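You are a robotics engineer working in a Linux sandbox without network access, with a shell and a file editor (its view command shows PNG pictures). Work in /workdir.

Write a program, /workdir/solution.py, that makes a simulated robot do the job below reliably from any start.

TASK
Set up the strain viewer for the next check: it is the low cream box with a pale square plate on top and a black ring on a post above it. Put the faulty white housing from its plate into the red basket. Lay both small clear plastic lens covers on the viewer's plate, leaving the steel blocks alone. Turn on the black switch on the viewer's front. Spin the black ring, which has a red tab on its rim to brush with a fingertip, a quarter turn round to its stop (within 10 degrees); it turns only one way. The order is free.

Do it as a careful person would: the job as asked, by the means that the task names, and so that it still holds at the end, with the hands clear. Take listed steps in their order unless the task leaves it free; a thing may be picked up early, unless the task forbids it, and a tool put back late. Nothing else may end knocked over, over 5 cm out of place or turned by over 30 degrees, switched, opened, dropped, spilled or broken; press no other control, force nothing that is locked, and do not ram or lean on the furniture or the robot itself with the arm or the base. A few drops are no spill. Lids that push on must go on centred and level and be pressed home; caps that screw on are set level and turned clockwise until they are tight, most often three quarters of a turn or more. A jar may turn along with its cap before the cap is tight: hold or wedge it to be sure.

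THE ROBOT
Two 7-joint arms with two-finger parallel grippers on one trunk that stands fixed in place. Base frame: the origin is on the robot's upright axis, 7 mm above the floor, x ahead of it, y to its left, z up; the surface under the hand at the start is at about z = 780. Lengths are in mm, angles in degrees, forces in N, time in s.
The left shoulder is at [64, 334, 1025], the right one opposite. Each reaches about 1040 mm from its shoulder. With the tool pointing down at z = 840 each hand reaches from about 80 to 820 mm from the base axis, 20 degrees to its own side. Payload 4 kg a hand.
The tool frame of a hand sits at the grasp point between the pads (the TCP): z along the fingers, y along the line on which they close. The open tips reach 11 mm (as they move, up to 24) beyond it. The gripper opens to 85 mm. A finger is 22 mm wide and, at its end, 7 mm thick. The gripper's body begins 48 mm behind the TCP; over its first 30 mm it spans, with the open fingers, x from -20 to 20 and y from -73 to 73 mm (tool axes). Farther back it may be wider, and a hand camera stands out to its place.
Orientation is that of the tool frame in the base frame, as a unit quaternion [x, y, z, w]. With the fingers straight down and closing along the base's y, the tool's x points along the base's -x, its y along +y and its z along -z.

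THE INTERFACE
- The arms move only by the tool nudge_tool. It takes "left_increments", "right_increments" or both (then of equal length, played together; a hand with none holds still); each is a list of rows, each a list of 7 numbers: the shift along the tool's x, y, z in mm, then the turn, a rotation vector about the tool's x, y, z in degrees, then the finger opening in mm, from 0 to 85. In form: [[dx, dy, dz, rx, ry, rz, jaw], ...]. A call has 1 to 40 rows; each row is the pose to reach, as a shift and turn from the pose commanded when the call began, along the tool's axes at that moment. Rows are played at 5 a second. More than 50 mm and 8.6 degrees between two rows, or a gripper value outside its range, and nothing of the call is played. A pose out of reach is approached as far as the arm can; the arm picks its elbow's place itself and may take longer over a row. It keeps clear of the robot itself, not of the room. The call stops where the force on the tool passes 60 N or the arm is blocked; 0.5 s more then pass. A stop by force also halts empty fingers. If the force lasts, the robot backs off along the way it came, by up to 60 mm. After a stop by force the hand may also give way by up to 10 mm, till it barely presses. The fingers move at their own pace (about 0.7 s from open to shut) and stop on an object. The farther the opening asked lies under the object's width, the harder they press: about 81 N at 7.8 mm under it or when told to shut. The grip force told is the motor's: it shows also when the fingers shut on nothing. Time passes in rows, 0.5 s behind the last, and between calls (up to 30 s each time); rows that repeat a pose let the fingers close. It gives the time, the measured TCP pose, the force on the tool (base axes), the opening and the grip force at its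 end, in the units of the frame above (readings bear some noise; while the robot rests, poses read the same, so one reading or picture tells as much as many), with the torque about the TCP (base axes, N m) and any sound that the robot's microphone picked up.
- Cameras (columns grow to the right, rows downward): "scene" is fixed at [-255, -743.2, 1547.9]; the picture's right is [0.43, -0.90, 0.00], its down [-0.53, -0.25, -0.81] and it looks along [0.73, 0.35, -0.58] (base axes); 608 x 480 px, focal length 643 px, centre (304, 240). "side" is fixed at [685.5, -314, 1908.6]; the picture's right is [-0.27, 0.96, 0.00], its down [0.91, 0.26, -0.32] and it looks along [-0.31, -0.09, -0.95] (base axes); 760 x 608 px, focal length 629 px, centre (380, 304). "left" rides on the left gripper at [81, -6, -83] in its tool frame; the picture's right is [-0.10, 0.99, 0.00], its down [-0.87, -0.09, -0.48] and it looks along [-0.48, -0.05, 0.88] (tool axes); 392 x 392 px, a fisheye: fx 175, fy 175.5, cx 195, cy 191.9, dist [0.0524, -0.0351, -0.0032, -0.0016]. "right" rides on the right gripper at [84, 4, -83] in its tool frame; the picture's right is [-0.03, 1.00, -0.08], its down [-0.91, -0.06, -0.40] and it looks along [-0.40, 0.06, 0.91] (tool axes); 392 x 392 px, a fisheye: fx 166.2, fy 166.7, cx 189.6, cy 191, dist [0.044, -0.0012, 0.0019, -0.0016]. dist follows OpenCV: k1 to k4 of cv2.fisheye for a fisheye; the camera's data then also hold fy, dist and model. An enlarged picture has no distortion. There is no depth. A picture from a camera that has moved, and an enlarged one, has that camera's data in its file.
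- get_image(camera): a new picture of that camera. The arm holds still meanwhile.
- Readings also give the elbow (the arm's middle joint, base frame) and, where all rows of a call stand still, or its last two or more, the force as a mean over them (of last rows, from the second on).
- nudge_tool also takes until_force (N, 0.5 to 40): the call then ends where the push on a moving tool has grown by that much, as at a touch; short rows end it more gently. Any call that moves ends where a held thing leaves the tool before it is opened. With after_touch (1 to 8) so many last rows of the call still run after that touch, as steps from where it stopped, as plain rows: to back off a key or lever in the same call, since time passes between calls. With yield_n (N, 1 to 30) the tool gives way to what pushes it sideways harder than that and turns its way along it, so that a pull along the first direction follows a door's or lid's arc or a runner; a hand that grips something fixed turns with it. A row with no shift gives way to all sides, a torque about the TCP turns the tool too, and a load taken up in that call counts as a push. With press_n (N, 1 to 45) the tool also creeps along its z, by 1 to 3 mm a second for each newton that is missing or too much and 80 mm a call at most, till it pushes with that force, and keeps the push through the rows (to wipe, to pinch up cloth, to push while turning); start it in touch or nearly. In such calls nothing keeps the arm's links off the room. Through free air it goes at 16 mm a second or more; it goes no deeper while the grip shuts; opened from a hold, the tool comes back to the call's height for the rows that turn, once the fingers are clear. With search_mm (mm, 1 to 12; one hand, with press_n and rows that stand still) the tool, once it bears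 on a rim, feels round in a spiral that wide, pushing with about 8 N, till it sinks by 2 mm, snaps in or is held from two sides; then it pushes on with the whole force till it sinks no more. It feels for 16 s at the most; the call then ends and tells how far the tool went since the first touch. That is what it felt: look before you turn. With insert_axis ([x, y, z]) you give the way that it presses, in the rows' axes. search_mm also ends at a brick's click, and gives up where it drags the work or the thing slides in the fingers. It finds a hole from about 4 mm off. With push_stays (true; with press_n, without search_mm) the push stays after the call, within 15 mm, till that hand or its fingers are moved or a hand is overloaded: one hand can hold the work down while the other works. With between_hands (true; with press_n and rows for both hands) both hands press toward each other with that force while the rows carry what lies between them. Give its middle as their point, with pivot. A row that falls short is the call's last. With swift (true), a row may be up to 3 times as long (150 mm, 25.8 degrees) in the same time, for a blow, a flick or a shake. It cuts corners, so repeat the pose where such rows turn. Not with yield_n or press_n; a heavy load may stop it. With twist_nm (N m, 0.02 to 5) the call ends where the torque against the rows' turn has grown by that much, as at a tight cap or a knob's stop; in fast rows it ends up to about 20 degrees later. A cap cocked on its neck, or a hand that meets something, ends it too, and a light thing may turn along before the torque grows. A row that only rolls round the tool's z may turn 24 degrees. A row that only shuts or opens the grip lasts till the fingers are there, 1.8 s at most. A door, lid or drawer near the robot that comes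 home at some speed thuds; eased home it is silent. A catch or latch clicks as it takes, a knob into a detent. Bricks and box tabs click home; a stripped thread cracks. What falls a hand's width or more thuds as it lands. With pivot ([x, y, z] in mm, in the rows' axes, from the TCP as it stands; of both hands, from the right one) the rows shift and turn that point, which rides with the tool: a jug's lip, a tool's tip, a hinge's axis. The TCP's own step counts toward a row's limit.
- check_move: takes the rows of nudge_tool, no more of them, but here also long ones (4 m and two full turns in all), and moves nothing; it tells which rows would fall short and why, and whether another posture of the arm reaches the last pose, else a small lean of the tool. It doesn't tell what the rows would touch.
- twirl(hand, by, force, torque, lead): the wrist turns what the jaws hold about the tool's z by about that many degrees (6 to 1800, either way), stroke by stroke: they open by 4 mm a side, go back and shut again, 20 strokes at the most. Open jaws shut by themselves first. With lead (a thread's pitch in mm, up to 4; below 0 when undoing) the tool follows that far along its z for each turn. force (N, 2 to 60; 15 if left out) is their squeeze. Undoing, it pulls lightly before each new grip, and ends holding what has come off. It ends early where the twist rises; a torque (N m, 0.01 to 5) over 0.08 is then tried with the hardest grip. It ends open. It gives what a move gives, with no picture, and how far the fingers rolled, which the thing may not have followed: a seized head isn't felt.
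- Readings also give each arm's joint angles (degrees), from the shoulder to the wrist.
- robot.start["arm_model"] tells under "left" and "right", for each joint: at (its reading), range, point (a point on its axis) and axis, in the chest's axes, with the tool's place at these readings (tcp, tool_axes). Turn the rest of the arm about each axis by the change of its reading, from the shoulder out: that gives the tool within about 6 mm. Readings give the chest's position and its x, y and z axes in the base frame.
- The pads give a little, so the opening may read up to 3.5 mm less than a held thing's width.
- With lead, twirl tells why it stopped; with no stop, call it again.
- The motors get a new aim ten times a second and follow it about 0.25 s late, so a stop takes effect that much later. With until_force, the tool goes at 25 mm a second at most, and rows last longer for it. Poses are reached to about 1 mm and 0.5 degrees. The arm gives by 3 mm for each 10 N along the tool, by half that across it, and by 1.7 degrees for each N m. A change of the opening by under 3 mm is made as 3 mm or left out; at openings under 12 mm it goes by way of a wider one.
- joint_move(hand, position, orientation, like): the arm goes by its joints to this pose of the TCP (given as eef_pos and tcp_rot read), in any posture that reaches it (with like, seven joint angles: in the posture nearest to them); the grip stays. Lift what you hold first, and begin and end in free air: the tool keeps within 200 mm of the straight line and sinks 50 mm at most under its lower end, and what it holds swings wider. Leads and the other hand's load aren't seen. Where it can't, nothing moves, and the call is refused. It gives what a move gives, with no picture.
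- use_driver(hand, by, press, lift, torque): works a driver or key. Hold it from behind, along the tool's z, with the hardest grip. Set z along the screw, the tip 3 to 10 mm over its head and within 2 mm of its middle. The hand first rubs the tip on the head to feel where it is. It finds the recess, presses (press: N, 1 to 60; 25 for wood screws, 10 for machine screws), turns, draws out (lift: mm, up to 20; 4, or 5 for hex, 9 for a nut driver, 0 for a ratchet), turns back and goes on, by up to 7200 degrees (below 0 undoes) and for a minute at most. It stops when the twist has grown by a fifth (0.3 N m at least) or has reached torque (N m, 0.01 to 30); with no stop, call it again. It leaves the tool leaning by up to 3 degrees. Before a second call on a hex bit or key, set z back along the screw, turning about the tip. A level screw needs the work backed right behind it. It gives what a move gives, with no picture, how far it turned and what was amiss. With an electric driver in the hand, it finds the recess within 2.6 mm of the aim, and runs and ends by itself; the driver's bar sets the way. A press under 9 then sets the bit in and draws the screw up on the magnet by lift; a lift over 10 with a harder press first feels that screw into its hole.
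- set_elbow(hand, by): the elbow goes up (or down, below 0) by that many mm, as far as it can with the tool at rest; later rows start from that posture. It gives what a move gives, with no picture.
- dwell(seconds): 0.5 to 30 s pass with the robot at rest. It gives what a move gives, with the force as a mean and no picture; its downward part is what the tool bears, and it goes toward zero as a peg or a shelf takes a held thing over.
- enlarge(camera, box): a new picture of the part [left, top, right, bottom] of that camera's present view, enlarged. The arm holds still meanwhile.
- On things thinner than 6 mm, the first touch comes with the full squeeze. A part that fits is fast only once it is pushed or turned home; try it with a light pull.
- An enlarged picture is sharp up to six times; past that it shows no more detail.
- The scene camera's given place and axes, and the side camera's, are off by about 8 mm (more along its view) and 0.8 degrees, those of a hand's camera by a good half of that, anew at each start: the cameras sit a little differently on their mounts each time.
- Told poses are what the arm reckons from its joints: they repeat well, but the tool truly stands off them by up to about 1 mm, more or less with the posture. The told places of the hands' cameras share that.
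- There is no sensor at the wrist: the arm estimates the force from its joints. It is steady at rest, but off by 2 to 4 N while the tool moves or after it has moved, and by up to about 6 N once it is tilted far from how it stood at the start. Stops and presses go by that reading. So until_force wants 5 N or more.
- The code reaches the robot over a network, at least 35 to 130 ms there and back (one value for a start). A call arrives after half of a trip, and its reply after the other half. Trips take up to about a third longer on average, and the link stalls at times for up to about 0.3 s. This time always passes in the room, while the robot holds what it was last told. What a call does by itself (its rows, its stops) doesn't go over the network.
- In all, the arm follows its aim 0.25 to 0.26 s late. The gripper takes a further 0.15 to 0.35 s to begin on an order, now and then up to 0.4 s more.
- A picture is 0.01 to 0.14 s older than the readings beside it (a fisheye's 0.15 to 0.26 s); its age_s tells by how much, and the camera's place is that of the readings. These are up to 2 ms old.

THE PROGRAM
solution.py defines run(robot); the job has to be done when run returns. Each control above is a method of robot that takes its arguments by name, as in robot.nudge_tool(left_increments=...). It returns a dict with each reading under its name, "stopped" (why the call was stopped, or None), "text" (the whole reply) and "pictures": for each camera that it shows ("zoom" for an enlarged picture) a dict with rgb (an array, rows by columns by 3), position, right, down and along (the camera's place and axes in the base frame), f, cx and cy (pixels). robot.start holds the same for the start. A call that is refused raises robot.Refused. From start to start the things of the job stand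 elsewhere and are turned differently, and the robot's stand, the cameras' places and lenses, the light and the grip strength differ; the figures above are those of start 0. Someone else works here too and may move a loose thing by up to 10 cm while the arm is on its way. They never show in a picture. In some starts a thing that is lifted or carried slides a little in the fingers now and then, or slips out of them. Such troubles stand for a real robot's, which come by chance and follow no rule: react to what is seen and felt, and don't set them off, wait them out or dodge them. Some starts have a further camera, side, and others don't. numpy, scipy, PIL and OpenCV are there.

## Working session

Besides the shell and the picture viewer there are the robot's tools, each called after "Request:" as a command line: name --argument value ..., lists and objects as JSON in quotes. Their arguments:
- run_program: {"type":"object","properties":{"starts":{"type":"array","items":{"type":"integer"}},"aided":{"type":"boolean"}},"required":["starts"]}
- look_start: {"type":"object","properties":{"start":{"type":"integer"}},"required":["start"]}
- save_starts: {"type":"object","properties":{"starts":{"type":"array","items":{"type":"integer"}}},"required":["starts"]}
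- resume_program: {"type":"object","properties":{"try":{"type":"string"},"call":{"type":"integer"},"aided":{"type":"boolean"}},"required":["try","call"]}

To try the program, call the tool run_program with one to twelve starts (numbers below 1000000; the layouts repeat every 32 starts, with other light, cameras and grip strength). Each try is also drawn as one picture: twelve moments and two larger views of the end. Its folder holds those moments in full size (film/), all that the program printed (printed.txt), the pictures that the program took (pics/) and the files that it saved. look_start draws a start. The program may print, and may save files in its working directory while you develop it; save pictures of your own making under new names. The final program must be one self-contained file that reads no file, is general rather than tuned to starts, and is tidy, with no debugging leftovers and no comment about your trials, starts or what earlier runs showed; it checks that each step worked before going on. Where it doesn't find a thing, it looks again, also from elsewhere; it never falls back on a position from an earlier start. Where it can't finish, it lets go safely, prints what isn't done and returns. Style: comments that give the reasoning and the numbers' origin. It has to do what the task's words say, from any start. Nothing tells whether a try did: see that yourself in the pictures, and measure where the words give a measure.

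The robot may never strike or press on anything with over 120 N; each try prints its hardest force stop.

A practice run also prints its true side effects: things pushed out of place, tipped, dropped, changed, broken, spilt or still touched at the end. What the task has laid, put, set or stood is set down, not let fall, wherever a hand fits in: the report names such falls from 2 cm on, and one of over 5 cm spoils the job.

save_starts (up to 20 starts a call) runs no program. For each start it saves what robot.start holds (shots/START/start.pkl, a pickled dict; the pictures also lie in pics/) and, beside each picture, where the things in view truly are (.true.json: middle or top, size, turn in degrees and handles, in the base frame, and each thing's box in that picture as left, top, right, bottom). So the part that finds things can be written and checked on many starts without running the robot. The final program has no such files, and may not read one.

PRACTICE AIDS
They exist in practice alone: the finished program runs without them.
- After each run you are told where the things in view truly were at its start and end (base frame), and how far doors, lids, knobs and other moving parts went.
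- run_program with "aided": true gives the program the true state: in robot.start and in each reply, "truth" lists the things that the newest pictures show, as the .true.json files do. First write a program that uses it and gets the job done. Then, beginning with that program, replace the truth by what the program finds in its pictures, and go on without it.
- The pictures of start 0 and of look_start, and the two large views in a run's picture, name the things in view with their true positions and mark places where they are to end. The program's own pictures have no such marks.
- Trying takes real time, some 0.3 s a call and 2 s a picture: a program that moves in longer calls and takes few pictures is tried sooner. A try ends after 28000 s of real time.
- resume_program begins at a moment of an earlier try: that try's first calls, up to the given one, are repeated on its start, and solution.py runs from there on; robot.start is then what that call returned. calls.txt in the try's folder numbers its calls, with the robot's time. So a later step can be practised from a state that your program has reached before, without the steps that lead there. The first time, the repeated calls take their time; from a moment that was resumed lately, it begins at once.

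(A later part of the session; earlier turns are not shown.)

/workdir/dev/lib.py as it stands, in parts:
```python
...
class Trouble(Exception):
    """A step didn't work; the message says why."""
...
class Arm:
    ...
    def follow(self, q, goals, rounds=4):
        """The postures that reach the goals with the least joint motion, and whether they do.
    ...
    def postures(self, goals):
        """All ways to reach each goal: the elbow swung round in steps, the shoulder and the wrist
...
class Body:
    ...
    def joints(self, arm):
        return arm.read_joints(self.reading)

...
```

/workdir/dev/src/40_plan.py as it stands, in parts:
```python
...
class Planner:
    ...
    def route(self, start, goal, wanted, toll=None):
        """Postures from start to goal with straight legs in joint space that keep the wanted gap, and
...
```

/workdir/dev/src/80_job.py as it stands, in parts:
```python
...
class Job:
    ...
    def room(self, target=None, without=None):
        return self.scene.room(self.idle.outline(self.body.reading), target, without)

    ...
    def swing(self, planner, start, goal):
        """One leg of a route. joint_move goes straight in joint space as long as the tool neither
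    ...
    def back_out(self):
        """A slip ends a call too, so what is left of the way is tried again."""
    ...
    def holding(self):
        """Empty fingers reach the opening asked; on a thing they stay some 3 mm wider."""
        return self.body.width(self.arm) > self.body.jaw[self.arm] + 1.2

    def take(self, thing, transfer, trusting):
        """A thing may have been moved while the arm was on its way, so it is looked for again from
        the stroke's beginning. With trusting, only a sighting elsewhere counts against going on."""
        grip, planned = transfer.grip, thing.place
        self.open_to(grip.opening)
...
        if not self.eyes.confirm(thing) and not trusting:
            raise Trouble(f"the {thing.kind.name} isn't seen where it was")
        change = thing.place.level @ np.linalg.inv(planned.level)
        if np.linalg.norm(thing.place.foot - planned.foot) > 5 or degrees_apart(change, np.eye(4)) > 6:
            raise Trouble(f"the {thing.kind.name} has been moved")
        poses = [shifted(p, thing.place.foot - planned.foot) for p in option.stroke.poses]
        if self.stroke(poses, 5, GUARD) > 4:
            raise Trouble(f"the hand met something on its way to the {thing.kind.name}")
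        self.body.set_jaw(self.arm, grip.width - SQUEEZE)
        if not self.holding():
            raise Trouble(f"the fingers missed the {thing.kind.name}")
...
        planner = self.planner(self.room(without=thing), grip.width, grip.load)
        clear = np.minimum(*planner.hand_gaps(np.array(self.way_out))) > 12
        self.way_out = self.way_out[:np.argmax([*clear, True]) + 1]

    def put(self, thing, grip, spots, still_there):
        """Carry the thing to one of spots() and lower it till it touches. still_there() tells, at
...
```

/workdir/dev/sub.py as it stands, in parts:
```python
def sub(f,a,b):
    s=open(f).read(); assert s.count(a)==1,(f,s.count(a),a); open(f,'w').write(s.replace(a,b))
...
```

```bash
cd /workdir/dev; cat src/65_match.py src/70_eyes.py
```

```text
# ----------------------------------------------------------------------------------------------
# Matching shapes to pictures: a coarse sweep over places, then an exact fit, then a verdict.
# ----------------------------------------------------------------------------------------------

# score: from 0 for chance to 1 for a perfect match. length: mm of edge that it was taken over.
Match = namedtuple("Match", "score shape place length views", defaults=(1.0, ()))
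NO_SHIFT = np.zeros((1, 3))

# A right match scores 0.4 to 0.8, less in glare. The best of the many wrong ones that a whole
# bench offers reaches about 0.35, so less proof is asked for at a place where a thing is expected.
EXPECTED, LIKELY, SURE = 0.28, 0.37, 0.47


def grid(low, high, step):
    return np.stack(np.meshgrid(*(np.arange(a, b + 1e-6, step) for a, b in zip(low, high))), -1).reshape(-1, len(low))


def tone_match(view, shape, place, shifts):
    """From 0 to 1, for each shift (rows) and each of the shape's marks."""
    tones = view.read(view.tones, place.to_base(shape.marks[:, :3]), shifts)
    return 1 - np.abs(tones - shape.marks[:, 3:].astype(np.float32)).max(2)


def sweep(view, shape, place, shifts, grain):
    """How well the shape matches after each shift from the place. Edges are only read where the tones fit."""
    score = np.ones(len(shifts))
    if len(shape.marks):
        score = tone_match(view, shape, place, shifts).mean(1)
        score = (score > 0.65) * score ** 2
    if score.any():
        points, pieces = view.outline(shape, place, 90)
        score[score > 0] *= view.edge_evidence(points, pieces, shifts[score > 0], grain).mean(1)
    return score


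def best_matches(view, guesses, shifts, grain, most, apart):
    """The best few among the guesses (shape and place) after any shift, no two of them close together."""
    scores = np.array([sweep(view, shape, place, shifts, grain) for shape, place in guesses])
    which, scores, matches = scores.argmax(0), scores.max(0), []
    while len(matches) < most and scores.max() > 0:
        i = scores.argmax()
        shape, place = guesses[which[i]]
        matches.append(Match(scores[i], shape, place.moved(shifts[i])))
        scores[np.linalg.norm(shifts - shifts[i], axis=1) < apart] = 0
    return matches


def ranked(matches):
    """Of two equally good matches, the one that explains more edges is the likelier."""
    return sorted(matches, key=lambda match: (0.2 - match.score) * match.length)


def first_sure(batches, least=LIKELY):
    """Go through lists of matches until one is beyond doubt. Returns the best so far, or None."""
    good = []
    for batch in batches:
        good = ranked([*good, *(match for match in batch if match.score > least)])
        if good and good[0].score > SURE:
            break
    return good[0] if good else None


def verdict(view, shape, place, grain):
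    """The match over what isn't hidden; half of the shape has to be in view for a full score. Edges that
    fall together count once. A long line or a corner of something else can match much of a small
    shape, so the worse half of it, cut in any direction, counts as much as the whole."""
    points, pieces = view.outline(shape, place, 300)
    shown = view.shows(points) & (view.read(view.unexplained, points, NO_SHIFT)[0] > 0)
    if shown.sum() < 10:
        return Match(0.0, shape, place)
    evidence = view.edge_evidence(points[shown], pieces[shown], NO_SHIFT, grain)[0]
    spots = view.pixels(points[shown]) @ [1, 1j] / view.per_mm(points)
    spread = max(np.linalg.norm(pieces[0]), 4 * grain)
    lengths = spread / np.exp(-np.pi * np.abs((spots[:, None] - spots) / spread) ** 2 / 2).sum(1)
    ways, cuts = view.directions(points[shown], pieces[shown]), np.exp(1j * np.radians(np.arange(0, 360, 30)))[:, None]
    halves = lengths * (np.vstack([(spots - spots.mean()) * cuts, ways ** 2 * cuts]).real > 0)
    score = (lengths @ evidence / lengths.sum() + (halves @ evidence / (halves.sum(1) + 1e-9)).min()) / 2
    score *= min(2 * shown.mean(), 1)
    if len(shape.marks):
        shown = view.shows(place.to_base(shape.marks[:, :3]))
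        score *= tone_match(view, shape, place, NO_SHIFT)[0] @ shown / max(shown.sum(), 1)
    return Match(score, shape, place, lengths.sum())


def sightings(views, shape, place, reach):
    """For each view: points of the shape, where they are seen, and the direction in which that counts."""
    found = []
    for view in views:
        points, pieces = view.outline(shape, place, int(60 + 1.5 * shape.size.max()))
        shown = view.shows(points)
        if shown.any():
            pixels, across, seen = view.nearest_edges(points[shown], pieces[shown], reach)
            found.append((view, place.to_model(points[shown][seen]), pixels[seen], across[seen]))
    return found


def adjust(found, place, expected, slack, noise, cameras=()):
    """The place that best explains the sightings; the cameras' errors are adjusted with it. slack tells,
    for each of a place's numbers, how far it may be from the expected one. Sightings that are off by
    more than noise (mm) count less and less."""
    usual = np.concatenate([expected, np.zeros(6 * len(cameras))])
    slack = np.concatenate([slack, *(camera.slack for camera in cameras)]) + 1e-9
    values = np.concatenate([place, *(camera.error for camera in cameras)])

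    def misfits(numbers):
        for camera, error in zip(cameras, numbers[7:].reshape(-1, 6)):
            camera.error = error
        return np.concatenate([[], *(((view.pixels(Place(*numbers[:7]).to_base(points)) - pixels) * across).sum(1)
                                     for view, points, pixels, across in found)]) / noise

    misfit, off, step = misfits(values), (values - usual) / slack, np.zeros(len(values))
    effect = np.column_stack([misfits(values + change) - misfit for change in np.diag(slack / 100)]) * 100
    for _ in range(8):
        # Neighbouring points on an edge err together, so some six of them count as one.
        weighted = effect.T / (1 + (misfit + effect @ step) ** 2) ** 1.5 / 6
        step = -np.linalg.solve(weighted @ effect + np.eye(len(values)), weighted @ misfit + off)
    misfits(values + slack * step)
    return Place(*(values + slack * step)[:7])


def fit(views, shape, place, slack, reach, expected=None):
    """Draw the shape on to the pictures' edges, looking for them ever closer by."""
    expected = expected or place
    for reach in np.geomspace(reach, 1.0, 5):
        place = adjust(sightings(views, shape, place, reach), place, expected, slack, reach / 2.5)
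    return place


def viewer_matches(view, middles, step):
    """Sweep squares of 300 mm in steps of so many mm and degrees. The bench is the higher the larger the
    workplace is. Since the box is square, each quarter turn gets a match of its own."""
    matches, shifts = [], grid((-150, -150, 0), (150, 150, 0), step)
    for scale, (x, y) in itertools.product(np.linspace(0.925, 1.075, 60 // step), middles):
        place = Place(x, y, BENCH_HEIGHT * scale, 0, scale)
        likely = shifts[tone_match(view, VIEWER_SHAPE, place, shifts).mean(1) > 0.6]
        for quarter in range(0, 360, 90) if len(likely) else ():
            guesses = [(VIEWER_SHAPE, place._replace(yaw=quarter + yaw)) for yaw in range(0, 90, step)]
            matches += best_matches(view, guesses, likely, 0.4 * step, 1, 50)
    return ranked(matches)


def fit_viewer(views, guess):
    """The viewer as one camera sees it, that camera's error included."""
    place = fit(views, VIEWER_SHAPE, guess, (30, 30, 20, 5, 0.02, 1.5, 1.5), 6)
    return Match(max(verdict(view, VIEWER_SHAPE, place, 0.8).score for view in views), VIEWER_SHAPE, place)


def align_viewer(views, place, doubt):
    """The same, from a place that may be off by doubt mm."""
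    shifts, starts = grid([-doubt] * 3, [doubt] * 3, 5), []
    for turn in (-3, 0, 3):
        turned = place._replace(yaw=place.yaw + turn)
        evidence = sum(view.edge_evidence(*view.outline(VIEWER_SHAPE, turned, 200), shifts, 2).sum(1) for view in views)
        starts.append(turned.moved(shifts[evidence.argmax()]))
    return ranked(fit_viewer(views, start) for start in starts)[0]


def fit_thing(views, kind, shape, guess):
    """Its height is known from what it lies on; it may be canted by the plate's edge of 2 mm."""
    place = fit(views, shape, guess, (8, 8, 0.7, 8, 0, 1.5, 1.5), 1.2 * kind.step)
    return verdict(views[-1], shape, place, 0.12 * kind.step)._replace(views=views)


def thing_matches(view, kind, feet, scale):
    """The best fits of a thing that lies at one of these points, on any face and turned any way."""
    feet = feet[view.shows(feet + kind.shapes[0].size[2] * EZ)] if len(feet) > 400 else feet
    if not len(feet):
        return []
    middle, matches = Place(*feet.mean(0), 0, scale), []
    for shape in kind.shapes:
        guesses = [(shape, middle._replace(yaw=yaw)) for yaw in range(0, kind.period, 9)]
        matches += best_matches(view, guesses, feet - middle.foot, 0.33 * kind.step, 3, 1.5 * kind.step)
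    return ranked(fit_thing([view], kind, match.shape, match.place) for match in matches)


# ----------------------------------------------------------------------------------------------
# Looking: which pictures to take, and what to believe.
# ----------------------------------------------------------------------------------------------


class Eyes:
    """Keeps the scene up to date. Nothing here moves an arm."""

    def __init__(self, body):
        self.body, self.scene = body, Scene()
        arms = {arm.hand: arm for arm in body.arms}
        self.cameras = {name: Camera(name, picture, arms.get(name)) for name, picture in body.reading["pictures"].items()}
        self.fixed, self.hand = self.cameras["scene"], None
        self.viewer_sightings = []

    def work_with(self, arm):
        self.hand = self.cameras[arm.hand]

    def views(self, cameras, points, margin, screens=()):
        """Pictures of the points and a margin round them, taken one by one as they are asked for."""
        points = (points[:, None] + margin * np.vstack([np.eye(3), -np.eye(3)])).reshape(-1, 3)
        for camera in cameras:
            if box := camera.box(self.body.reading, points):
                yield View(camera, self.body.enlarge(camera.name, box), self.body.spheres(), screens)

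    # ---- the viewer ----

    def viewer_candidates(self, camera):
        """Sweep all that is in the robot's reach, and fit the three likeliest places in closer pictures."""
        middles = [middle for middle in grid((-600, -900), (900, 900), 300) if 200 < np.linalg.norm(middle) < 1150]
        for whole in self.views([camera], apply(camera.now(self.body.reading), corners((-2e3, -2e3, 1e3), (2e3, 2e3, 1e3))), 0):
            tried = []
            for guess in (match.place for match in viewer_matches(whole, middles, 10)):
                if len(tried) < 3 and all(np.linalg.norm(guess.foot - other) > 200 for other in tried):
                    tried.append(guess.foot)
                    for view in self.views([camera], guess.to_base(VIEWER_SHAPE.points), 70):
                        yield ranked(fit_viewer([view], match.place) for match in viewer_matches(view, [guess[:2]], 5)[:10])

    def find_viewer(self):
        for camera in sorted(self.cameras.values(), key=lambda camera: camera is not self.fixed):
            if best := first_sure(self.viewer_candidates(camera)):
                self.scene.viewer = best.place._replace(pitch=0.0, roll=0.0)
                return True
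        return False

    def measure_viewer(self, camera, doubt):
        """Add this camera's sight of the box and the ring to the earlier ones, and solve all of them for
        the viewer's place and the cameras' errors. Returns whether the viewer was seen."""
        viewer, points = self.scene.viewer, VIEWER_SHAPE.points
        views = [view for part in (points[:, 2] <= PLATE_TOP, points[:, 2] > PLATE_TOP)
                 for view in self.views([camera], viewer.to_base(points[part]), doubt)]
        match = views and align_viewer(views, viewer, doubt)
        if not match or match.score < LIKELY:
            return False
        self.viewer_sightings += sightings(views, VIEWER_SHAPE, match.place, 1.5)
        for noise in (30, 8, 2, 1, 0.5):
            viewer = adjust(self.viewer_sightings, viewer, viewer, (40, 40, 20, 3, 0.03, 0, 0), noise, (self.hand, self.fixed))
        self.scene.viewer = viewer
        return True

    # ---- loose things ----

    def matches_around(self, thing, camera, middle, steps):
        """The thing's best matches within so many of its sweep's steps from the middle."""
        kind, scene = thing.kind, self.scene
        feet = scene.possible_feet(thing, middle + kind.step * grid((-steps, -steps, 0), (steps, steps, 0), 1))
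        for view in self.views([camera], feet, 0.8 * kind.shapes[0].size[0], scene.screens(thing)) if len(feet) else ():
            return thing_matches(view, kind, feet, scene.viewer.scale)
        return []

    def find_near(self, thing, camera):
        """Measure a thing, if it is about where it should be. A doubtful match may be just a part of
        it, so then the search is widened by the thing's own size."""
        return thing.believe(first_sure(self.matches_around(thing, camera, thing.place.foot, steps) for steps in (7, 22)))

    def find_anywhere(self, thing, ruled_out=()):
        """Go over the bench in squares, outward from the thing's last place. The first square alone
        covers the 10 cm by which someone may have moved it."""
        last = (thing.place or self.scene.viewer).foot
        middles = last + 70 * thing.kind.step * np.array(sorted(grid((-4, -4, 0), (4, 4, 0), 1), key=np.linalg.norm))
        squares = [(self.hand, last), *itertools.product([self.fixed], middles), *itertools.product([self.hand], middles[1:])]

        def is_new(match):
            return all(np.linalg.norm(match.place.foot - foot) > 15 for foot in ruled_out)

        found = thing.believe(first_sure(filter(is_new, self.matches_around(thing, *square, 35)) for square in squares))
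        if found:     # near a square's border the fit may be off, so it gets a picture of its own
            self.find_near(thing, thing.views[0].camera)
        return found

    def confirm(self, thing):
        """Whether the thing is still at its place. The hand's view, joined to the one that found it,
        also sharpens that place; the fixed camera is too far off for that."""
        kind, place = thing.kind, self.scene.resting(thing, thing.place)
        points, screens = place.to_base(thing.shape.points), self.scene.screens(thing)
        for view in self.views([self.hand, self.fixed], points, 25, screens):
            earlier = [old for old in thing.views if old.camera is view.camera]
            match = fit_thing([*earlier, view], kind, thing.shape, place)
            if match.score > EXPECTED:
                return view.camera is self.fixed or thing.believe(match)
        return False

    # ---- controls; a turn is None where it can't be seen from here ----

    def control_place(self, cameras, shape, place_at, slack):
        """The best fit of a part that has place_at(turn), from a little before its start to beyond its stop."""
        guesses = [(shape, place_at(turn)) for turn in range(-20, 111, 3)]
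        points = np.vstack([place.to_base(shape.points) for _, place in guesses])

        def fits(view):
            for start in best_matches(view, guesses, grid((-3, -3, -3), (3, 3, 3), 1), 0.8, 3, 2):
                on_its_axis = Place(*place_at(0).foot, *start.place[3:])
                yield verdict(view, shape, fit([view], shape, start.place, slack, 2, on_its_axis), 0.4)

        best = first_sure(map(fits, self.views(cameras, points, 20, [(VIEWER_SHAPE, self.scene.viewer)])))
        return best and best.place

    def switch_turn(self):
        """Only a view from the front will do: from the side the black paddle's outline hardly changes."""
        viewer = self.scene.viewer
        hub = Place(*viewer.to_base(SWITCH_HUB), viewer.yaw, viewer.scale)
        if not faces_switch(viewer, self.hand.now(self.body.reading)[:3, 3]):
            return None
        place = self.control_place([self.hand], SWITCH_SHAPE, lambda turn: hub._replace(roll=turn - 45), (2, 2, 2, 0, 0, 0, 15))
        return place and place.roll + 45

    def ring_turn(self):
        viewer = self.scene.viewer
        axis = Place(*viewer.to_base(RING_MIDDLE * [1, 1, 0]), viewer.yaw, viewer.scale)
        place = self.control_place([self.hand, self.fixed], TAB_SHAPE, lambda turn: axis._replace(yaw=axis.yaw + turn),
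                                   (1, 1, 1, 8, 0, 0, 0))
        if place:
            self.scene.ring_turn = place.yaw - axis.yaw
        return place and self.scene.ring_turn
```

```bash
cd /workdir/dev; cat src/80_job.py
```

```text
# ----------------------------------------------------------------------------------------------
# The job.
# ----------------------------------------------------------------------------------------------

SQUEEZE = 4.5     # mm asked under a thing's width: some 30 N, firm for light parts and far from the full 81 N
JAW_PLAYS = (15, 8)     # mm by which the fingers open wider than a thing; the second only where it is cramped
HARDEST_PUSH = 50.0     # N: a control may take 42, and the robot stops at 60
TRAVEL_GAPS = (40, 22, 12)     # tried in turn on ways through free air
CARRY_GAPS = (16, 10)          # the same with a load, which is to stay low

Transfer = namedtuple("Transfer", "cost grip takes")


class Job:
    def __init__(self, body, eyes):
        self.body, self.eyes, self.scene = body, eyes, eyes.scene
        self.arm = self.idle = None
        self.way_out = []     # tool poses that lead from the present stroke back to free air
        self.tried = []       # the last poses of all strokes so far

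    # ---- moving ----

    def room(self, target=None, without=None):
        return self.scene.room(self.idle.outline(self.body.reading), target, without)

    def planner(self, room, opening=None, load=NO_LOAD):
        return Planner(self.arm, room, self.body.jaw[self.arm] if opening is None else opening, load, self.tried)

    def travel(self, planner, options):
        """Go to the beginning of the best option that a way leads to, and return that option. With a
        load the way itself matters, so three options are compared with their ways."""
        here, shortlist = self.body.joints(planner.arm), []
        for option in sorted(options, key=lambda o: o.cost + 0.6 * np.abs(o.first - here).max()):
            if len(shortlist) < 6 and all(np.abs(option.first - other.first).max() > 0.25 for other in shortlist):
                shortlist.append(option)
        gaps, toll, rivals = (CARRY_GAPS, self.scene.fall_toll, 3) if len(planner.load) else (TRAVEL_GAPS, None, 1)
        ways = []
        for option in shortlist:
            routes = (planner.route(here, option.first, gap, toll) for gap in gaps)
            if len(ways) < rivals and (route := next(filter(None, routes), None)):
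                ways.append((option, route))
        if not ways:
            raise Trouble("the arm finds no free way there")
        option, route = min(ways, key=lambda way: way[0].cost + way[1].cost)
        for start, goal in zip(route.postures, route.postures[1:]):
            self.swing(planner, start, goal)
        self.tried.append(option.stroke.poses[-1])
        return option

    def swing(self, planner, start, goal):
        """One leg of a route. joint_move goes straight in joint space as long as the tool neither
        strays nor sinks much, so a leg that would is halved. So is one that it refuses, as it does
        close to things; the short piece that is left is made as a guarded glide."""
        arm, t, size = planner.arm, np.linspace(0, 1, 13)[:, None], np.degrees(np.abs(goal - start).max())
        tools = arm.forward(start + t * (goal - start))[0]
        trail = tools[:, :3, 3]
        stray = np.linalg.norm(trail - trail[0] - t * (trail[-1] - trail[0]), axis=1).max()
        halve, stopped = stray > 120 or trail[[0, -1], 2].min() - trail[:, 2].min() > 30 or size > 95, None
        if not halve:
            try:
                stopped = self.body.go_to(arm, goal)
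            except Refusal:
                halve = size > 10
                if not halve:
                    posture, reached = arm.follow(self.body.joints(arm)[None], tools[-1:])
                    if not reached[0] or planner.gaps(posture).min() < min(planner.gaps(goal).min(), 0) - 5:
                        raise
                    stopped = self.body.glide(arm, tools[4::4], 5, 2 * GUARD)
        if stopped:
            raise Trouble(f"the arm was stopped on its way ({stopped})")
        if halve:
            self.swing(planner, start, (start + goal) / 2)
            self.swing(planner, (start + goal) / 2, goal)

    def stroke(self, poses, step, guard):
        """Make a guarded stroke, and note the way back out. Returns how far from its end it stopped."""
        self.body.glide(self.arm, poses, step, guard)
        apart = np.linalg.norm(np.array(poses)[:, :3, 3] - self.body.tool(self.arm)[:3, 3], axis=1)
        self.way_out = poses[max(apart.argmin() - 1, 0)::-1]
        return apart[-1]

    def back_out(self):
        """A slip ends a call too, so what is left of the way is tried again."""
        for _ in range(3):
            if not self.way_out or not self.body.glide(self.arm, self.way_out, 12):
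                break
            apart = np.linalg.norm(np.array(self.way_out)[:, :3, 3] - self.body.tool(self.arm)[:3, 3], axis=1)
            self.way_out = self.way_out[apart.argmin():]
        self.way_out = []

    def open_to(self, opening):
        if abs(self.body.jaw[self.arm] - opening) > 2:
            self.body.set_jaw(self.arm, opening)

    def look_at(self, points, eyes, earlier):
        """Bring the hand's camera to one of the eye points. It should have the points in plain sight, and
        differ in direction and attitude from the earlier looks (tool poses; this one is added).
        Every look also serves to measure the viewer; returns whether that was seen."""
        self.open_to(WIDE_OPEN)
        planner, target, strokes = self.planner(self.room()), points.mean(0), []
        for eye in eyes:
            alike = sum(np.exp(4 * (unit(eye - target) @ unit((old @ self.arm.camera)[:3, 3] - target) - 1)) for old in earlier)
            cost = np.linalg.norm(eye - target) / 150 + 3 * alike + 10 * (1 - planner.room.open_to(eye, points).mean())
            strokes += [Stroke([tool], cost + 3 * sum(np.exp(-(degrees_apart(tool, old) / 75) ** 2) for old in earlier))
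                        for tool in look_poses(self.arm, eye, target)]
        self.travel(planner, planner.options(strokes, least=20, most=300))
        earlier.append(self.body.tool(self.arm))
        return self.eyes.measure_viewer(self.eyes.hand, self.scene.doubt + 10)

    def park_idle_arm(self):
        """An idle hand that hangs over the work is drawn back to its own shoulder, out of the way
        of the other arm and of the cameras."""
        work, tool = self.scene.viewer.to_base([0, 150, 0]), self.body.tool(self.idle)
        if np.linalg.norm((tool[:3, 3] - work)[:2]) > 600:
            return
        room = self.scene.room(self.arm.outline(self.body.reading))
        planner, strokes = Planner(self.idle, room, self.body.jaw[self.idle]), []
        for angle, roll, rise in itertools.product(range(-60, 61, 20), (-45, 0, 45), (0, 60)):
            spot = [*(self.idle.shoulder + 320 * heading(angle))[:2], tool[2, 3] + rise]
            near = max(800 - np.linalg.norm((spot - work)[:2]), 0)
            strokes.append(Stroke([pose(spin(EZ, roll) @ tool[:3, :3], spot)], near / 100))
        self.travel(planner, planner.options(strokes, least=30))

    # ---- finding ----

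    def survey(self):
        """Find the viewer roughly, then measure it from three sides with the hand's camera. Those
        views also tell how the cameras truly sit, which brings their error down to about 1 mm."""
        scene = self.scene
        for arm, roll in [(None, 0), *itertools.product(self.body.arms[::-1], (50, -100))]:
            if arm:     # a hand may hide the viewer; going up is safe, and rolling sweeps its own camera round
                tool = self.body.tool(arm)
                self.body.glide(arm, [pose(spin(EZ, roll) @ tool[:3, :3], tool[:3, 3] + 60 * EZ)])
            if self.eyes.find_viewer():
                break
        else:
            raise Trouble("the strain viewer isn't in sight")
        self.arm, self.idle = sorted(self.body.arms, key=lambda a: np.linalg.norm(a.shoulder - scene.viewer.foot))
        self.eyes.work_with(self.arm)
        self.attempt("draw back the idle arm", self.park_idle_arm)
        looks, good = [], 0
        while good < 3:
            if len(looks) == 7:
                raise Trouble("the strain viewer can't be measured")
            middle = scene.viewer.to_base([0, 0, 170])
            good += self.look_at(middle[None], eye_points(middle, (420, 510), (25, 40, 55)), looks)
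            scene.doubt = (scene.doubt, 20.0, 10.0, 0.0)[good]
        self.eyes.measure_viewer(self.eyes.fixed, 70)
        # Part of the housing could pass for a cover, so the covers are only sought once it is known.
        for thing in (scene.basket, scene.housing, *scene.covers):
            if thing.kind is not COVER or scene.housing.place:
                self.eyes.find_anywhere(thing)

    def locate(self, thing):
        """Look at a thing from close by. If it isn't where it was, search the bench from there; if it
        stays hidden, look at its last place from other sides, and then at each part of the bench."""
        lookouts = itertools.cycle([(0, 0, PLATE_TOP), (0, 280, 0), (60, -190, 0), (280, 250, 0), (280, -30, 0), (-180, 80, 0)])
        looks, ruled_out, misses = [], [], 0
        while len(looks) < 15:
            if thing.place and (misses < 3 or misses % 3 == 2):
                size, place = thing.shape.size, thing.place
                around = place.to_base(corners(size * [-0.8, -0.8, 0.5], size * [0.8, 0.8, 1]))
                self.look_at(around, eye_points(place.foot, size[0] + np.array([190, 260, 350]), (45, 58, 72)), looks)
                if self.eyes.find_near(thing, self.eyes.hand):
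                    return
                ruled_out.append(place.foot)
            else:
                middle = self.scene.viewer.to_base(next(lookouts))
                self.look_at(middle + corners((-90, -90, 10), (90, 90, 20)), eye_points(middle, (330, 420), (45, 58, 72, 85)), looks)
            misses = 0 if self.eyes.find_anywhere(thing, ruled_out) else misses + 1
        raise Trouble(f"the {thing.kind.name} isn't to be found")

    # ---- taking and putting ----

    def take_options(self, thing, play):
        """The grips that fit where the thing lies, best first, each with its options."""
        room, support = self.room(target=thing), self.scene.support(thing.place)
        takes = []
        for grip in grips(thing, play):
            strokes = list(landings(thing.place.level @ grip.take, grip.cost))
            if options := self.planner(room, grip.opening, grip.load).options(strokes, support):
                takes.append((grip, options))
        return sorted(takes, key=lambda take: take[1][0].cost)

    def put_options(self, thing, grip, spots):
        planner = self.planner(self.room(without=thing), grip.opening, grip.load)
        strokes = [stroke for spot, cost in spots for stroke in landings(spot.level @ grip.put, cost, (0.2, 0.5, 1))]
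        tolls = self.scene.fall_toll(np.array([stroke.poses[0] for stroke in strokes]))
        strokes = [stroke._replace(cost=stroke.cost + toll / 2) for stroke, toll in zip(strokes, tolls)]
        return planner.options(strokes, self.scene.support(spots[0][0]), most=30)

    def plan_transfer(self, thing, spots):
        """The grip that best serves both ends, or None. Each way to take the thing is priced with
        the best way to put it down after that."""
        for play in JAW_PLAYS if spots else ():
            transfers = []
            for grip, takes in self.take_options(thing, play):
                if len(transfers) < 6 and (puts := self.put_options(thing, grip, spots)):
                    postures, costs = np.array([p.first for p in puts]), np.array([p.cost for p in puts])
                    takes = [t._replace(cost=t.cost + (costs + 1.5 * np.abs(postures - t.first).max(1)).min())
                             for t in takes]
                    transfers.append(Transfer(min(t.cost for t in takes), grip, takes))
            if transfers:
                return min(transfers, key=lambda transfer: transfer.cost)
        return None

    def holding(self):
        """Empty fingers reach the opening asked; on a thing they stay some 3 mm wider."""
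        return self.body.width(self.arm) > self.body.jaw[self.arm] + 1.2

    def take(self, thing, transfer, trusting):
        """A thing may have been moved while the arm was on its way, so it is looked for again from
        the stroke's beginning. With trusting, only a sighting elsewhere counts against going on."""
        grip, planned = transfer.grip, thing.place
        self.open_to(grip.opening)
        option = self.travel(self.planner(self.room(target=thing)), transfer.takes)
        if not self.eyes.confirm(thing) and not trusting:
            raise Trouble(f"the {thing.kind.name} isn't seen where it was")
        change = thing.place.level @ np.linalg.inv(planned.level)
        if np.linalg.norm(thing.place.foot - planned.foot) > 5 or degrees_apart(change, np.eye(4)) > 6:
            raise Trouble(f"the {thing.kind.name} has been moved")
        poses = [shifted(p, thing.place.foot - planned.foot) for p in option.stroke.poses]
        if self.stroke(poses, 5, GUARD) > 4:
            raise Trouble(f"the hand met something on its way to the {thing.kind.name}")
        self.body.set_jaw(self.arm, grip.width - SQUEEZE)
        if not self.holding():
            raise Trouble(f"the fingers missed the {thing.kind.name}")
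        # It is only lifted till it and the hand are clear.
        planner = self.planner(self.room(without=thing), grip.width, grip.load)
        clear = np.minimum(*planner.hand_gaps(np.array(self.way_out))) > 12
        self.way_out = self.way_out[:np.argmax([*clear, True]) + 1]
        self.back_out()

    def put(self, thing, grip, spots, still_there):
        """Carry the thing to one of spots() and lower it till it touches. still_there() tells, at
        the last moment, whether the place for it is as it was planned."""
        for _ in range(4):
            if not self.holding():
                raise Trouble(f"the {thing.kind.name} slipped out of the fingers")
            planner = self.planner(self.room(without=thing), grip.width, grip.load)
            option = self.travel(planner, self.put_options(thing, grip, spots()))
            if still_there():
                break
        else:
            raise Trouble(f"the place for the {thing.kind.name} can't be made out")
        # The arm gives 2.4 mm before the guard trips; the rest of the 5 mm allows for the cameras' error.
        *approach, end = option.stroke.poses
        self.stroke([*approach, shifted(end, -5 * EZ)], 4, GUARD)
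        off = self.body.tool(self.arm)[:3, 3] - end[:3, 3]
        if self.holding() and (np.linalg.norm(off[:2]) > 8 or off[2] > 10):
            raise Trouble(f"the {thing.kind.name} met something on its way down")
        self.let_go(thing, grip)

    def let_go(self, thing, grip):
        """Open, note where the thing must be now, and leave."""
        frame = self.body.tool(self.arm) @ np.linalg.inv(grip.put)
        yaw = np.degrees(np.arctan2(frame[1, 0], frame[0, 0]))
        thing.moved_to(self.scene.resting(thing, Place(*frame[:3, 3], yaw, thing.place.scale)))
        thing.shape, thing.fallen = grip.laid, not self.holding()
        self.body.set_jaw(self.arm, grip.opening)
        self.back_out()

    def carry(self, thing, transfer, spots, still_there, trusting):
        """Whatever goes wrong, this ends with an empty hand in free air if that can be done safely."""
        grip = transfer.grip
        try:
            self.take(thing, transfer, trusting)
        except Trouble:
            self.open_to(grip.opening)
            self.back_out()
            raise
        taken_from = thing.place
        try:
            self.put(thing, grip, spots, still_there)
        except Trouble:
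            if self.holding():
                self.back_out()
                self.put(thing, grip, lambda: [(taken_from, 0.0)], lambda: True)
            else:
                self.let_go(thing, grip)
            raise

    def plan_push(self, thing):
        """Ways to slide a thing that no grip fits, and where it gets to: the nearest place at which
        several grips fit, or else the one with the most grips, the most room and the least reach."""
        place, pushes, barred = thing.place, [], set()
        planner, touching = self.planner(self.room(target=thing), 0), (*self.scene.support(place), "target")
        for distance, skew, side in itertools.product((30, 55, 80, 110, 140), (0, -10, 10, -20, 20), (0, 90, 180, 270)):
            steps = [place.moved(t * distance * heading(place.yaw + side + skew)) for t in (0.3, 0.65, 1)]
            free = (skew, side) not in barred and all(self.scene.is_free(thing, step, -2) for step in steps)
            options = free and planner.options(list(push_strokes(thing, side, skew, distance)), touching, least=0)
            if not options:
                barred.add((skew, side))
                continue
            thing.place = goal = steps[-1]
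            fitting = len(self.take_options(thing, JAW_PLAYS[0]))
            thing.place = place
            if fitting >= 6:
                return options, goal
            room = planner.room.gap(goal.foot[None, None] + 30 * EZ, np.zeros(1), touching)[0]
            pushes.append((100 * fitting + 2 * room - np.linalg.norm(goal.foot - self.arm.shoulder), options, goal))
        if not pushes:
            raise Trouble(f"the hand can't get at the {thing.kind.name}")
        return max(pushes, key=lambda push: push[0])[1:]

    def push(self, thing, options, goal):
        planned = thing.place
        self.open_to(0)
        poses = self.travel(self.planner(self.room(target=thing)), options).stroke.poses
        if self.eyes.confirm(thing) and np.linalg.norm(thing.place.foot - planned.foot) > 5:
            raise Trouble(f"the {thing.kind.name} has been moved")
        if self.stroke(poses[:-2], 4, GUARD) < 4:
            self.way_out = poses[-2:]
        thing.moved_to(goal)
        self.back_out()

    def bring(self, thing, arrived, spots, still_there=lambda: True):
        """Get a thing to its place, and see it there. If no one grip serves both ends, it is put
        down in the open and taken anew; if no grip fits at all, it is first slid clear. A thing that
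        has merely fallen into its place is taken up again and set down, if a grip fits."""
        if thing.place and not thing.fallen and self.eyes.confirm(thing) and arrived():
            return
        last_seen = None
        for _ in range(8):
            self.locate(thing)
            transfer = (thing.fallen or not arrived()) and self.plan_transfer(thing, spots())
            if arrived() and not transfer:
                return
            # Seen twice at one place, it is there, even if the flat view from the grip doesn't show it.
            trusting = last_seen is not None and np.linalg.norm(thing.place.foot - last_seen) < 3
            last_seen = thing.place.foot
            in_the_open = self.scene.open_spots(thing)
            if transfer:
                move = partial(self.carry, thing, transfer, spots, still_there, trusting)
            elif transfer := self.plan_transfer(thing, in_the_open):
                move = partial(self.carry, thing, transfer, lambda: in_the_open, lambda: True, trusting)
            else:
                move = partial(self.push, thing, *self.plan_push(thing))
            try:
                move()
            except Trouble as trouble:
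                if self.holding():
                    raise
                print(f"Trying again: {trouble}.")
        raise Trouble(f"the {thing.kind.name} didn't get there in eight tries")

    # ---- the steps ----

    def bin_housing(self):
        scene = self.scene

        def basket_seen():
            return scene.basket.place and self.eyes.confirm(scene.basket) or self.eyes.find_anywhere(scene.basket)

        def basket_unmoved():
            """If it is seen nowhere, it is the hand over it that hides it."""
            before = scene.basket.place
            basket_seen()
            return np.abs(np.abs(before.to_model(scene.basket.place.to_base(100 * EX))) - 100 * EX).max() < 6

        if not basket_seen():
            self.locate(scene.basket)
        self.bring(scene.housing, lambda: scene.in_basket(scene.housing.place), scene.basket_spots, basket_unmoved)

    def lay_cover(self, cover):
        self.bring(cover, lambda: self.scene.on_plate(cover.place) and not cover.on_edge, self.scene.plate_spots)

    def press_along(self, poses):
        """Follow an arc whose last two poses lie at and beyond a stop. A control may be stiff, and the
        arm and the finger give, so the aim is put ahead by as much as the pad lags until it gets on.
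        The stop is felt as a push clearly harder than any on the way."""
        body, arm = self.body, self.arm
        goals, at_rest = np.array(poses)[:, :3, 3], body.force(arm)
        index, lead, hardest = 0, np.zeros(3), 0.0
        for _ in range(80):
            stopped = body.glide(arm, [shifted(poses[index], lead)], 4)
            push, tool = at_rest - body.force(arm), body.tool(arm)
            if index < len(poses) - 2:
                hardest = max(hardest, np.linalg.norm(push))
            if stopped or np.linalg.norm(push) > min(GUARD + 1.2 * hardest, HARDEST_PUSH):
                return
            pad = tool[:3, 3] - (body.width(arm) - body.jaw[arm]) * np.sign(push @ tool[:3, 1]) * tool[:3, 1]
            apart = np.linalg.norm(goals - pad, axis=1)
            if apart[index] > 2.2 and apart.argmin() <= index:
                lead += min(apart[index], 3.0) * unit(goals[index] - pad)
                continue
            index = max(index, apart.argmin()) + 1
            if index == len(poses):
                return
            # Only the level part of the push is kept; an upward one would lift the finger off.
            way = unit((goals[index] - goals[index - 1]) * [1, 1, 0])
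            lead = way * max((body.aim[arm][:3, 3] - pad) @ way, 0)

    def work_control(self, read_turn, strokes, opening, touching):
        """Push the switch or the ring round until it is seen at its stop, at 90 degrees. A stroke aims
        a little beyond the stop, and further at each try."""
        for beyond in (0, 6, 12, 18):
            turn = read_turn()
            if turn > 85:
                return
            self.open_to(opening)
            planner = self.planner(self.room())
            poses = self.travel(planner, planner.options(list(strokes(turn, beyond)), touching)).stroke.poses
            if self.stroke(poses[:2], 5, GUARD) < 4:
                self.way_out = poses[-2:]
                self.press_along(poses[2:-2])
                # Where it got stuck, the finger leaves from there.
                short = self.body.tool(self.arm)[:3, 3] - poses[-3][:3, 3]
                self.way_out = [shifted(p, short) for p in poses[-2:]]
            self.back_out()
        if read_turn() < 82:
            raise Trouble("it doesn't get to its stop")

    def see_turn(self, read, target, eyes):
        """A control's turn as seen from here, or else from places with a better view."""
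        looks = []
        while (turn := read()) is None:
            if len(looks) == 4:
                raise Trouble("it can't be made out")
            self.look_at(target[None], eyes, looks)
        return turn

    def switch_on(self):
        scene = self.scene
        in_front = scene.viewer.to_base(SWITCH_HUB - 25 * EX)
        eyes = [eye for eye in eye_points(in_front, (190, 250, 320, 400), (20, 30, 40, 48)) if faces_switch(scene.viewer, eye)]
        self.work_control(partial(self.see_turn, self.eyes.switch_turn, in_front, eyes),
                          lambda turn, beyond: switch_strokes(scene.viewer, turn, 25 + beyond), SWITCH_OPENING, ("switch",))

    def spin_ring(self):
        scene = self.scene
        above = scene.viewer.to_base([0, 0, TAB_TOP])
        self.work_control(partial(self.see_turn, self.eyes.ring_turn, above, eye_points(above, (250, 320), (35, 50, 65))),
                          lambda turn, beyond: ring_strokes(scene.viewer, turn, 5 + beyond / 2), 0, ("tab",))

    def withdraw(self):
        """Leave the hand high and back from the viewer."""
        middle = self.scene.viewer.to_base([0, 0, 170])
        self.look_at(middle[None], eye_points(middle, (470, 550), (40, 55)), [])

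    def attempt(self, what, step):
        try:
            step()
            return True
        except Trouble as trouble:
            print(f"Could not {what}: {trouble}.")
            self.back_out()
            return False

    def run(self):
        """The housing leaves the plate first, to make room. The lamp comes last, since the covers are
        found by their look on the unlit plate. Each step begins by looking whether it is done, so a
        second round both checks that the first still holds and makes up for what failed."""
        first, second = self.scene.covers
        moves = {"put the faulty housing into the basket": self.bin_housing,
                 "lay one lens cover on the plate": partial(self.lay_cover, first),
                 "lay the other lens cover on the plate": partial(self.lay_cover, second)}
        controls = {"spin the ring to its stop": self.spin_ring, "turn on the switch": self.switch_on}
        done = dict.fromkeys([*moves, *controls], False)
        if self.attempt("survey the bench", self.survey):
            for steps in (moves, moves, controls, controls):
                done.update({what: self.attempt(what, step) for what, step in steps.items()})
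            self.attempt("draw back the hand", self.withdraw)
        undone = [what for what in done if not done[what]]
        print("Not done: " + "; ".join(undone) + "." if undone else "The strain viewer is set up.")


def run(robot):
    body = Body(robot)
    Job(body, Eyes(body)).run()
```

```bash
cd /workdir/dev; cat sub.py; cat > e5.py <<'EOF'
from sub import *
f='src/80_job.py'
sub(f,'''        """Go to the beginning of the best option that a way leads to, and return that option. With a
        load the way itself matters, so three options are compared with their ways."""
        here, shortlist = self.body.joints(planner.arm), []
''','''        """Go to the beginning of the best option that a way leads to, and return that option. With a
        load the way itself matters, so three options are compared with their ways. A thing that has
        just been gripped is only lifted once its way is known."""
        here, shortlist = self.body.joints(planner.arm), []
        for tool in self.way_out:
            here = planner.arm.follow(here[None], tool[None])[0][0]
''')
sub(f,'''        for start, goal in zip(route.postures, route.postures[1:]):
            self.swing(planner, start, goal)
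''','''        self.back_out()
        for start, goal in zip(route.postures, route.postures[1:]):
            if len(planner.load) and not self.holding():
                raise Trouble("it slipped out of the fingers")
            self.swing(planner, start, goal)
''')
sub(f,'''        # It is only lifted till it and the hand are clear.
''','''        # It is only to be lifted till it and the hand are clear.
''')
sub(f,'''        self.way_out = self.way_out[:np.argmax([*clear, True]) + 1]
        self.back_out()
''','''        self.way_out = self.way_out[:np.argmax([*clear, True]) + 1]
''')
sub(f,'''            if not self.holding():
                raise Trouble(f"the {thing.kind.name} slipped out of the fingers")
            planner = self.planner(self.room(without=thing), grip.width, grip.load)
''','''            planner = self.planner(self.room(without=thing), grip.width, grip.load)
''')
sub(f,'''            if self.holding():
                self.back_out()
                self.put(''','''            if self.holding():
                self.put(''')
EOF
python3 e5.py; cat rp.py; cat fake.py; cat st.py
```

```text
def sub(f,a,b):
    s=open(f).read(); assert s.count(a)==1,(f,s.count(a),a); open(f,'w').write(s.replace(a,b))
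def between(f,a,b,new):
    s=open(f).read(); i=s.index(a); j=s.index(b,i) if b else len(s); open(f,'w').write(s[:i]+new+s[j:])
"""replay helpers for logs of the camera-driven program"""
from vt import *
SH=[*HOUSING.shapes,*COVER.shapes,BASKET_SHAPE,VIEWER_SHAPE,TAB_SHAPE,SWITCH_SHAPE]
class Run:
    def __init__(s,run):
        d=glob.glob(f'/workdir/runs/{run}')[0]; D=pickle.load(open(d+'/log.pkl','rb')); s.L=D['log']; s.start=D['start']; s.name=run
        F=sorted(glob.glob(d+'/pics/*_zoom.png'),key=lambda f:int(f.split('/')[-1].split('_')[0]))
        for e,f in zip(s.L,F): e['file']=f
        s.body=Body(s); s.eyes=Eyes(s.body); s.sc=s.eyes.scene; s.sc.doubt=0; s.things=[s.sc.basket,s.sc.housing,*s.sc.covers]
    def view(s,i,thing=None):
        e=s.L[i]; s.body.reading=e['reading']
        for k,c in s.eyes.cameras.items(): c.error=e['err'][k]
        s.sc.viewer=e['viewer'] and Place(*e['viewer'])
        for t,(p,k) in zip(s.things,e['things']): t.place=p and Place(*p); t.shape=t.kind.shapes[k]
        return View(s.eyes.cameras[e['cam']],pic(e),s.body.spheres(),s.sc.screens(thing) if thing else ())
    def show(s,i,size=380):
        v=s.view(i); b=s.L[i].get('best')
        return draw(v,[(SH[b[1]],Place(*b[2]))] if b else [],size,f'{s.name[9:]}/{i} {b[0] if b else 0:.2f}')
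if __name__=='__main__':
    I=[]
    for a in sys.argv[1:]:
        run,idx=a.split(':'); r=Run(run); I+=[r.show(int(i)) for i in idx.split(',')]
    mont(I,'m1.png',4)
"""kinematic stand-in for the robot and the eyes, to test the planning offline"""
import sys,copy,time
from truths import truth,start
exec(open('lib.py').read())
class Fake:
    class Refused(Exception): pass
    def __init__(s,n):
        s.start=start(n); s.T=truth(n); s.arms={h:Arm(h,s.start) for h in('left','right')}
        s.q={h:a.read_joints(s.start) for h,a in s.arms.items()}; s.w=dict(left=85,right=85); s.t=0; s.held=None
    def reply(s):
        r=dict(stopped=None,text='',time=round(s.t))
        for h,a in s.arms.items():
            P=a.forward(s.q[h])[0][0]; r.update({h+'_eef_pos':P[:3,3],h+'_tcp_rot':Rotation.from_matrix(P[:3,:3]).as_quat(),h+'_joint angles':np.degrees(s.q[h]),h+'_width':s.w[h],h+'_ft_force':[0,0,0]})
        return r
    def joint_move(s,hand,position,orientation,like):
        s.t+=.8+np.abs(np.degrees(s.q[hand])-like).max()/20; s.q[hand]=np.radians(like); return s.reply()
    def nudge_tool(s,until_force=None,**k):
        (key,rows),=k.items(); h=key.split('_')[0]; a=s.arms[h]; P=a.forward(s.q[h])[0][0]; s.t+=.5+.2*len(rows)
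        for r in rows:
            G=P@pose(Rotation.from_rotvec(r[3:6],degrees=True).as_matrix(),r[:3]); q,ok=a.follow(s.q[h][None],G[None]); s.q[h]=q[0]
            if not ok[0] or a.slack(q)[0]<0: print('  FAKE: out of reach')
        s.w[h]=r[6]; return s.reply()
class FakeEyes:
    hand=fixed=None
    def __init__(s,R,body):
        s.body=body; s.scene=c=Scene(); T=R.T; k=T['reject basket']['size'][0]/236; st=T['strain viewer stage']
        c.viewer=Place(*st['top'][:2],st['top'][2]-92*k,st['yaw']+90,k); s.sw=s.ri=0
        for t,n in {c.housing:'faulty housing',c.basket:'reject basket',c.covers[0]:'sample lens cover',c.covers[1]:'dull lens cover'}.items():
            d=T[n]; t.place=Place(*d['centre'][:2],d['foot_top_z'][0],d['yaw'],k); t.shape=t.kind.shapes[int(d['tilt']>90)]
    def work_with(s,arm): s.arm=arm
    def __getattr__(s,n): return lambda *a:True
    def switch_turn(s): return s.sw if faces_switch(s.scene.viewer,(s.body.tool(s.arm)@s.arm.camera)[:3,3]) else None
    def ring_turn(s): s.scene.ring_turn=s.ri; return s.ri
def fake_run(n,seed=None):
    R=Fake(n); body=Body(R); eyes=FakeEyes(R,body); job=Job(body,eyes); sc=eyes.scene; notes=[]
    if seed is not None:
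        rg=np.random.default_rng(seed+100*n); sc.doubt=0
        for t in (sc.housing,*sc.covers):
            if seed>=10: t.shape=t.kind.shapes[-1]
            for _ in range(50):
                p=sc.resting(t,t.place.moved(rg.uniform(30,100)*heading(rg.uniform(0,360)))._replace(yaw=rg.uniform(-180,180)))
                if sc.is_free(t,p,8): t.place=p; break
        sc.doubt=60
    job.holding=lambda: R.held is not None
    sj=body.set_jaw
    def set_jaw(arm,o):
        R.held=1 if job.way_out and o<body.jaw[arm] and o>0 else None
        return sj(arm,o)
    body.set_jaw=set_jaw
    where=[(*np.round(sc.viewer.to_model(t.place.foot)[:2]).astype(int).tolist(),round(t.place.yaw-sc.viewer.yaw)) for t in (sc.housing,*sc.covers)]
    wc=job.work_control
    def work(read,strokes,opening,touch):
        def st(a,b):
            setattr(eyes,'sw' if opening else 'ri',90); return strokes(a,b)
        return wc(read,st,opening,touch)
    job.work_control=work
    pt=job.plan_transfer
    def plan(t,spots):
        r=pt(t,spots); notes.append(t.kind.name[0]+(f'{r.cost:.0f}' if r else '-')); return r
    job.plan_transfer=plan
    t0=time.time(); job.run(); print('  LAYOUT',n,seed,where,*notes,'sim',round(R.t),'cpu',round(time.time()-t0),flush=True)
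if __name__=='__main__':
    for a in sys.argv[1:]:
        fake_run(*map(int,a.split(':')))
"""offline stress test: can the planner get one thing from an odd place to its goal?  st.py mode first last [seed]"""
import sys,time,io,contextlib
src=open('fake.py').read().split("def fake_run")[0]; exec(src)
def setup(n):
    R=Fake(n); body=Body(R); eyes=FakeEyes(R,body); job=Job(body,eyes); sc=eyes.scene; sc.doubt=0
    job.arm,job.idle=sorted(body.arms,key=lambda a:np.linalg.norm(a.shoulder-sc.viewer.foot)); eyes.work_with(job.arm)
    job.park_idle_arm(); return job
def case(job,mode,k,rg):
    sc=job.scene; t=(sc.housing,*sc.covers)[k]
    if k: sc.housing.place=sc.basket_spots()[48][0]
    if mode=='same':
        t.place=t.place.moved([*rg.normal(0,1,2),0])._replace(yaw=t.place.yaw+rg.normal(0,1)); return t
    for _ in range(300):
        if mode=='move': p=t.place.moved(rg.uniform(45,100)*heading(rg.uniform(0,360)))
        else:
            t.shape=t.kind.shapes[rg.choice([0,0,1,2] if k==0 else [0,1])] if mode=='fall' else t.kind.shapes[-1-rg.integers(2)]
            p=t.place._replace(yaw=rg.uniform(-180,180)); p=p.moved(sc.viewer.to_base([rg.uniform(-215,280),rg.uniform(-250,300),0])-p.foot)
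        q=sc.resting(t,p)
        if mode=='move' and abs(q.z-p.z)>5: continue
        if sc.is_free(t,q,2) and not sc.in_basket(q): t.place=q; break
    return t
def solve(job,t,spots):
    sc=job.scene; notes=''
    for _ in range(5):
        if job.plan_transfer(t,spots): return notes+'T'
        op=sc.open_spots(t)
        if tr:=job.plan_transfer(t,op):
            o=job.put_options(t,tr.grip,op)[0]; f=o.stroke.poses[-1]@np.linalg.inv(tr.grip.put)
            t.place=sc.resting(t,Place(*f[:3,3],np.degrees(np.arctan2(f[1,0],f[0,0])),t.place.scale)); t.shape=tr.grip.laid; notes+='r'; continue
        try: t.place=job.plan_push(t)[1]; notes+='p'
        except Trouble: return notes+'X'
    return notes+'X'
def build(mode,n,k,seed):
    job=setup(n); t=case(job,mode,k,np.random.default_rng([n,k,seed])); return job,t,(job.scene.plate_spots() if k else job.scene.basket_spots())
if __name__=='__main__':
    mode=sys.argv[1]; seed=int(sys.argv[4]) if len(sys.argv)>4 else 0
    for n in range(int(sys.argv[2]),int(sys.argv[3])):
        for k in range(3):
            job,t,spots=build(mode,n,k,seed); sc=job.scene
            w=(*np.round(sc.viewer.to_model(t.place.foot)).astype(int).tolist(),round(t.place.yaw-sc.viewer.yaw)%360,t.kind.shapes.index(t.shape)); d=np.linalg.norm((t.place.foot-job.arm.shoulder)[:2])
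            t0=time.time(); r=solve(job,t,spots); print(mode,n,k,seed,r,w,'reach',round(d),'cpu',round(time.time()-t0),flush=True)
```

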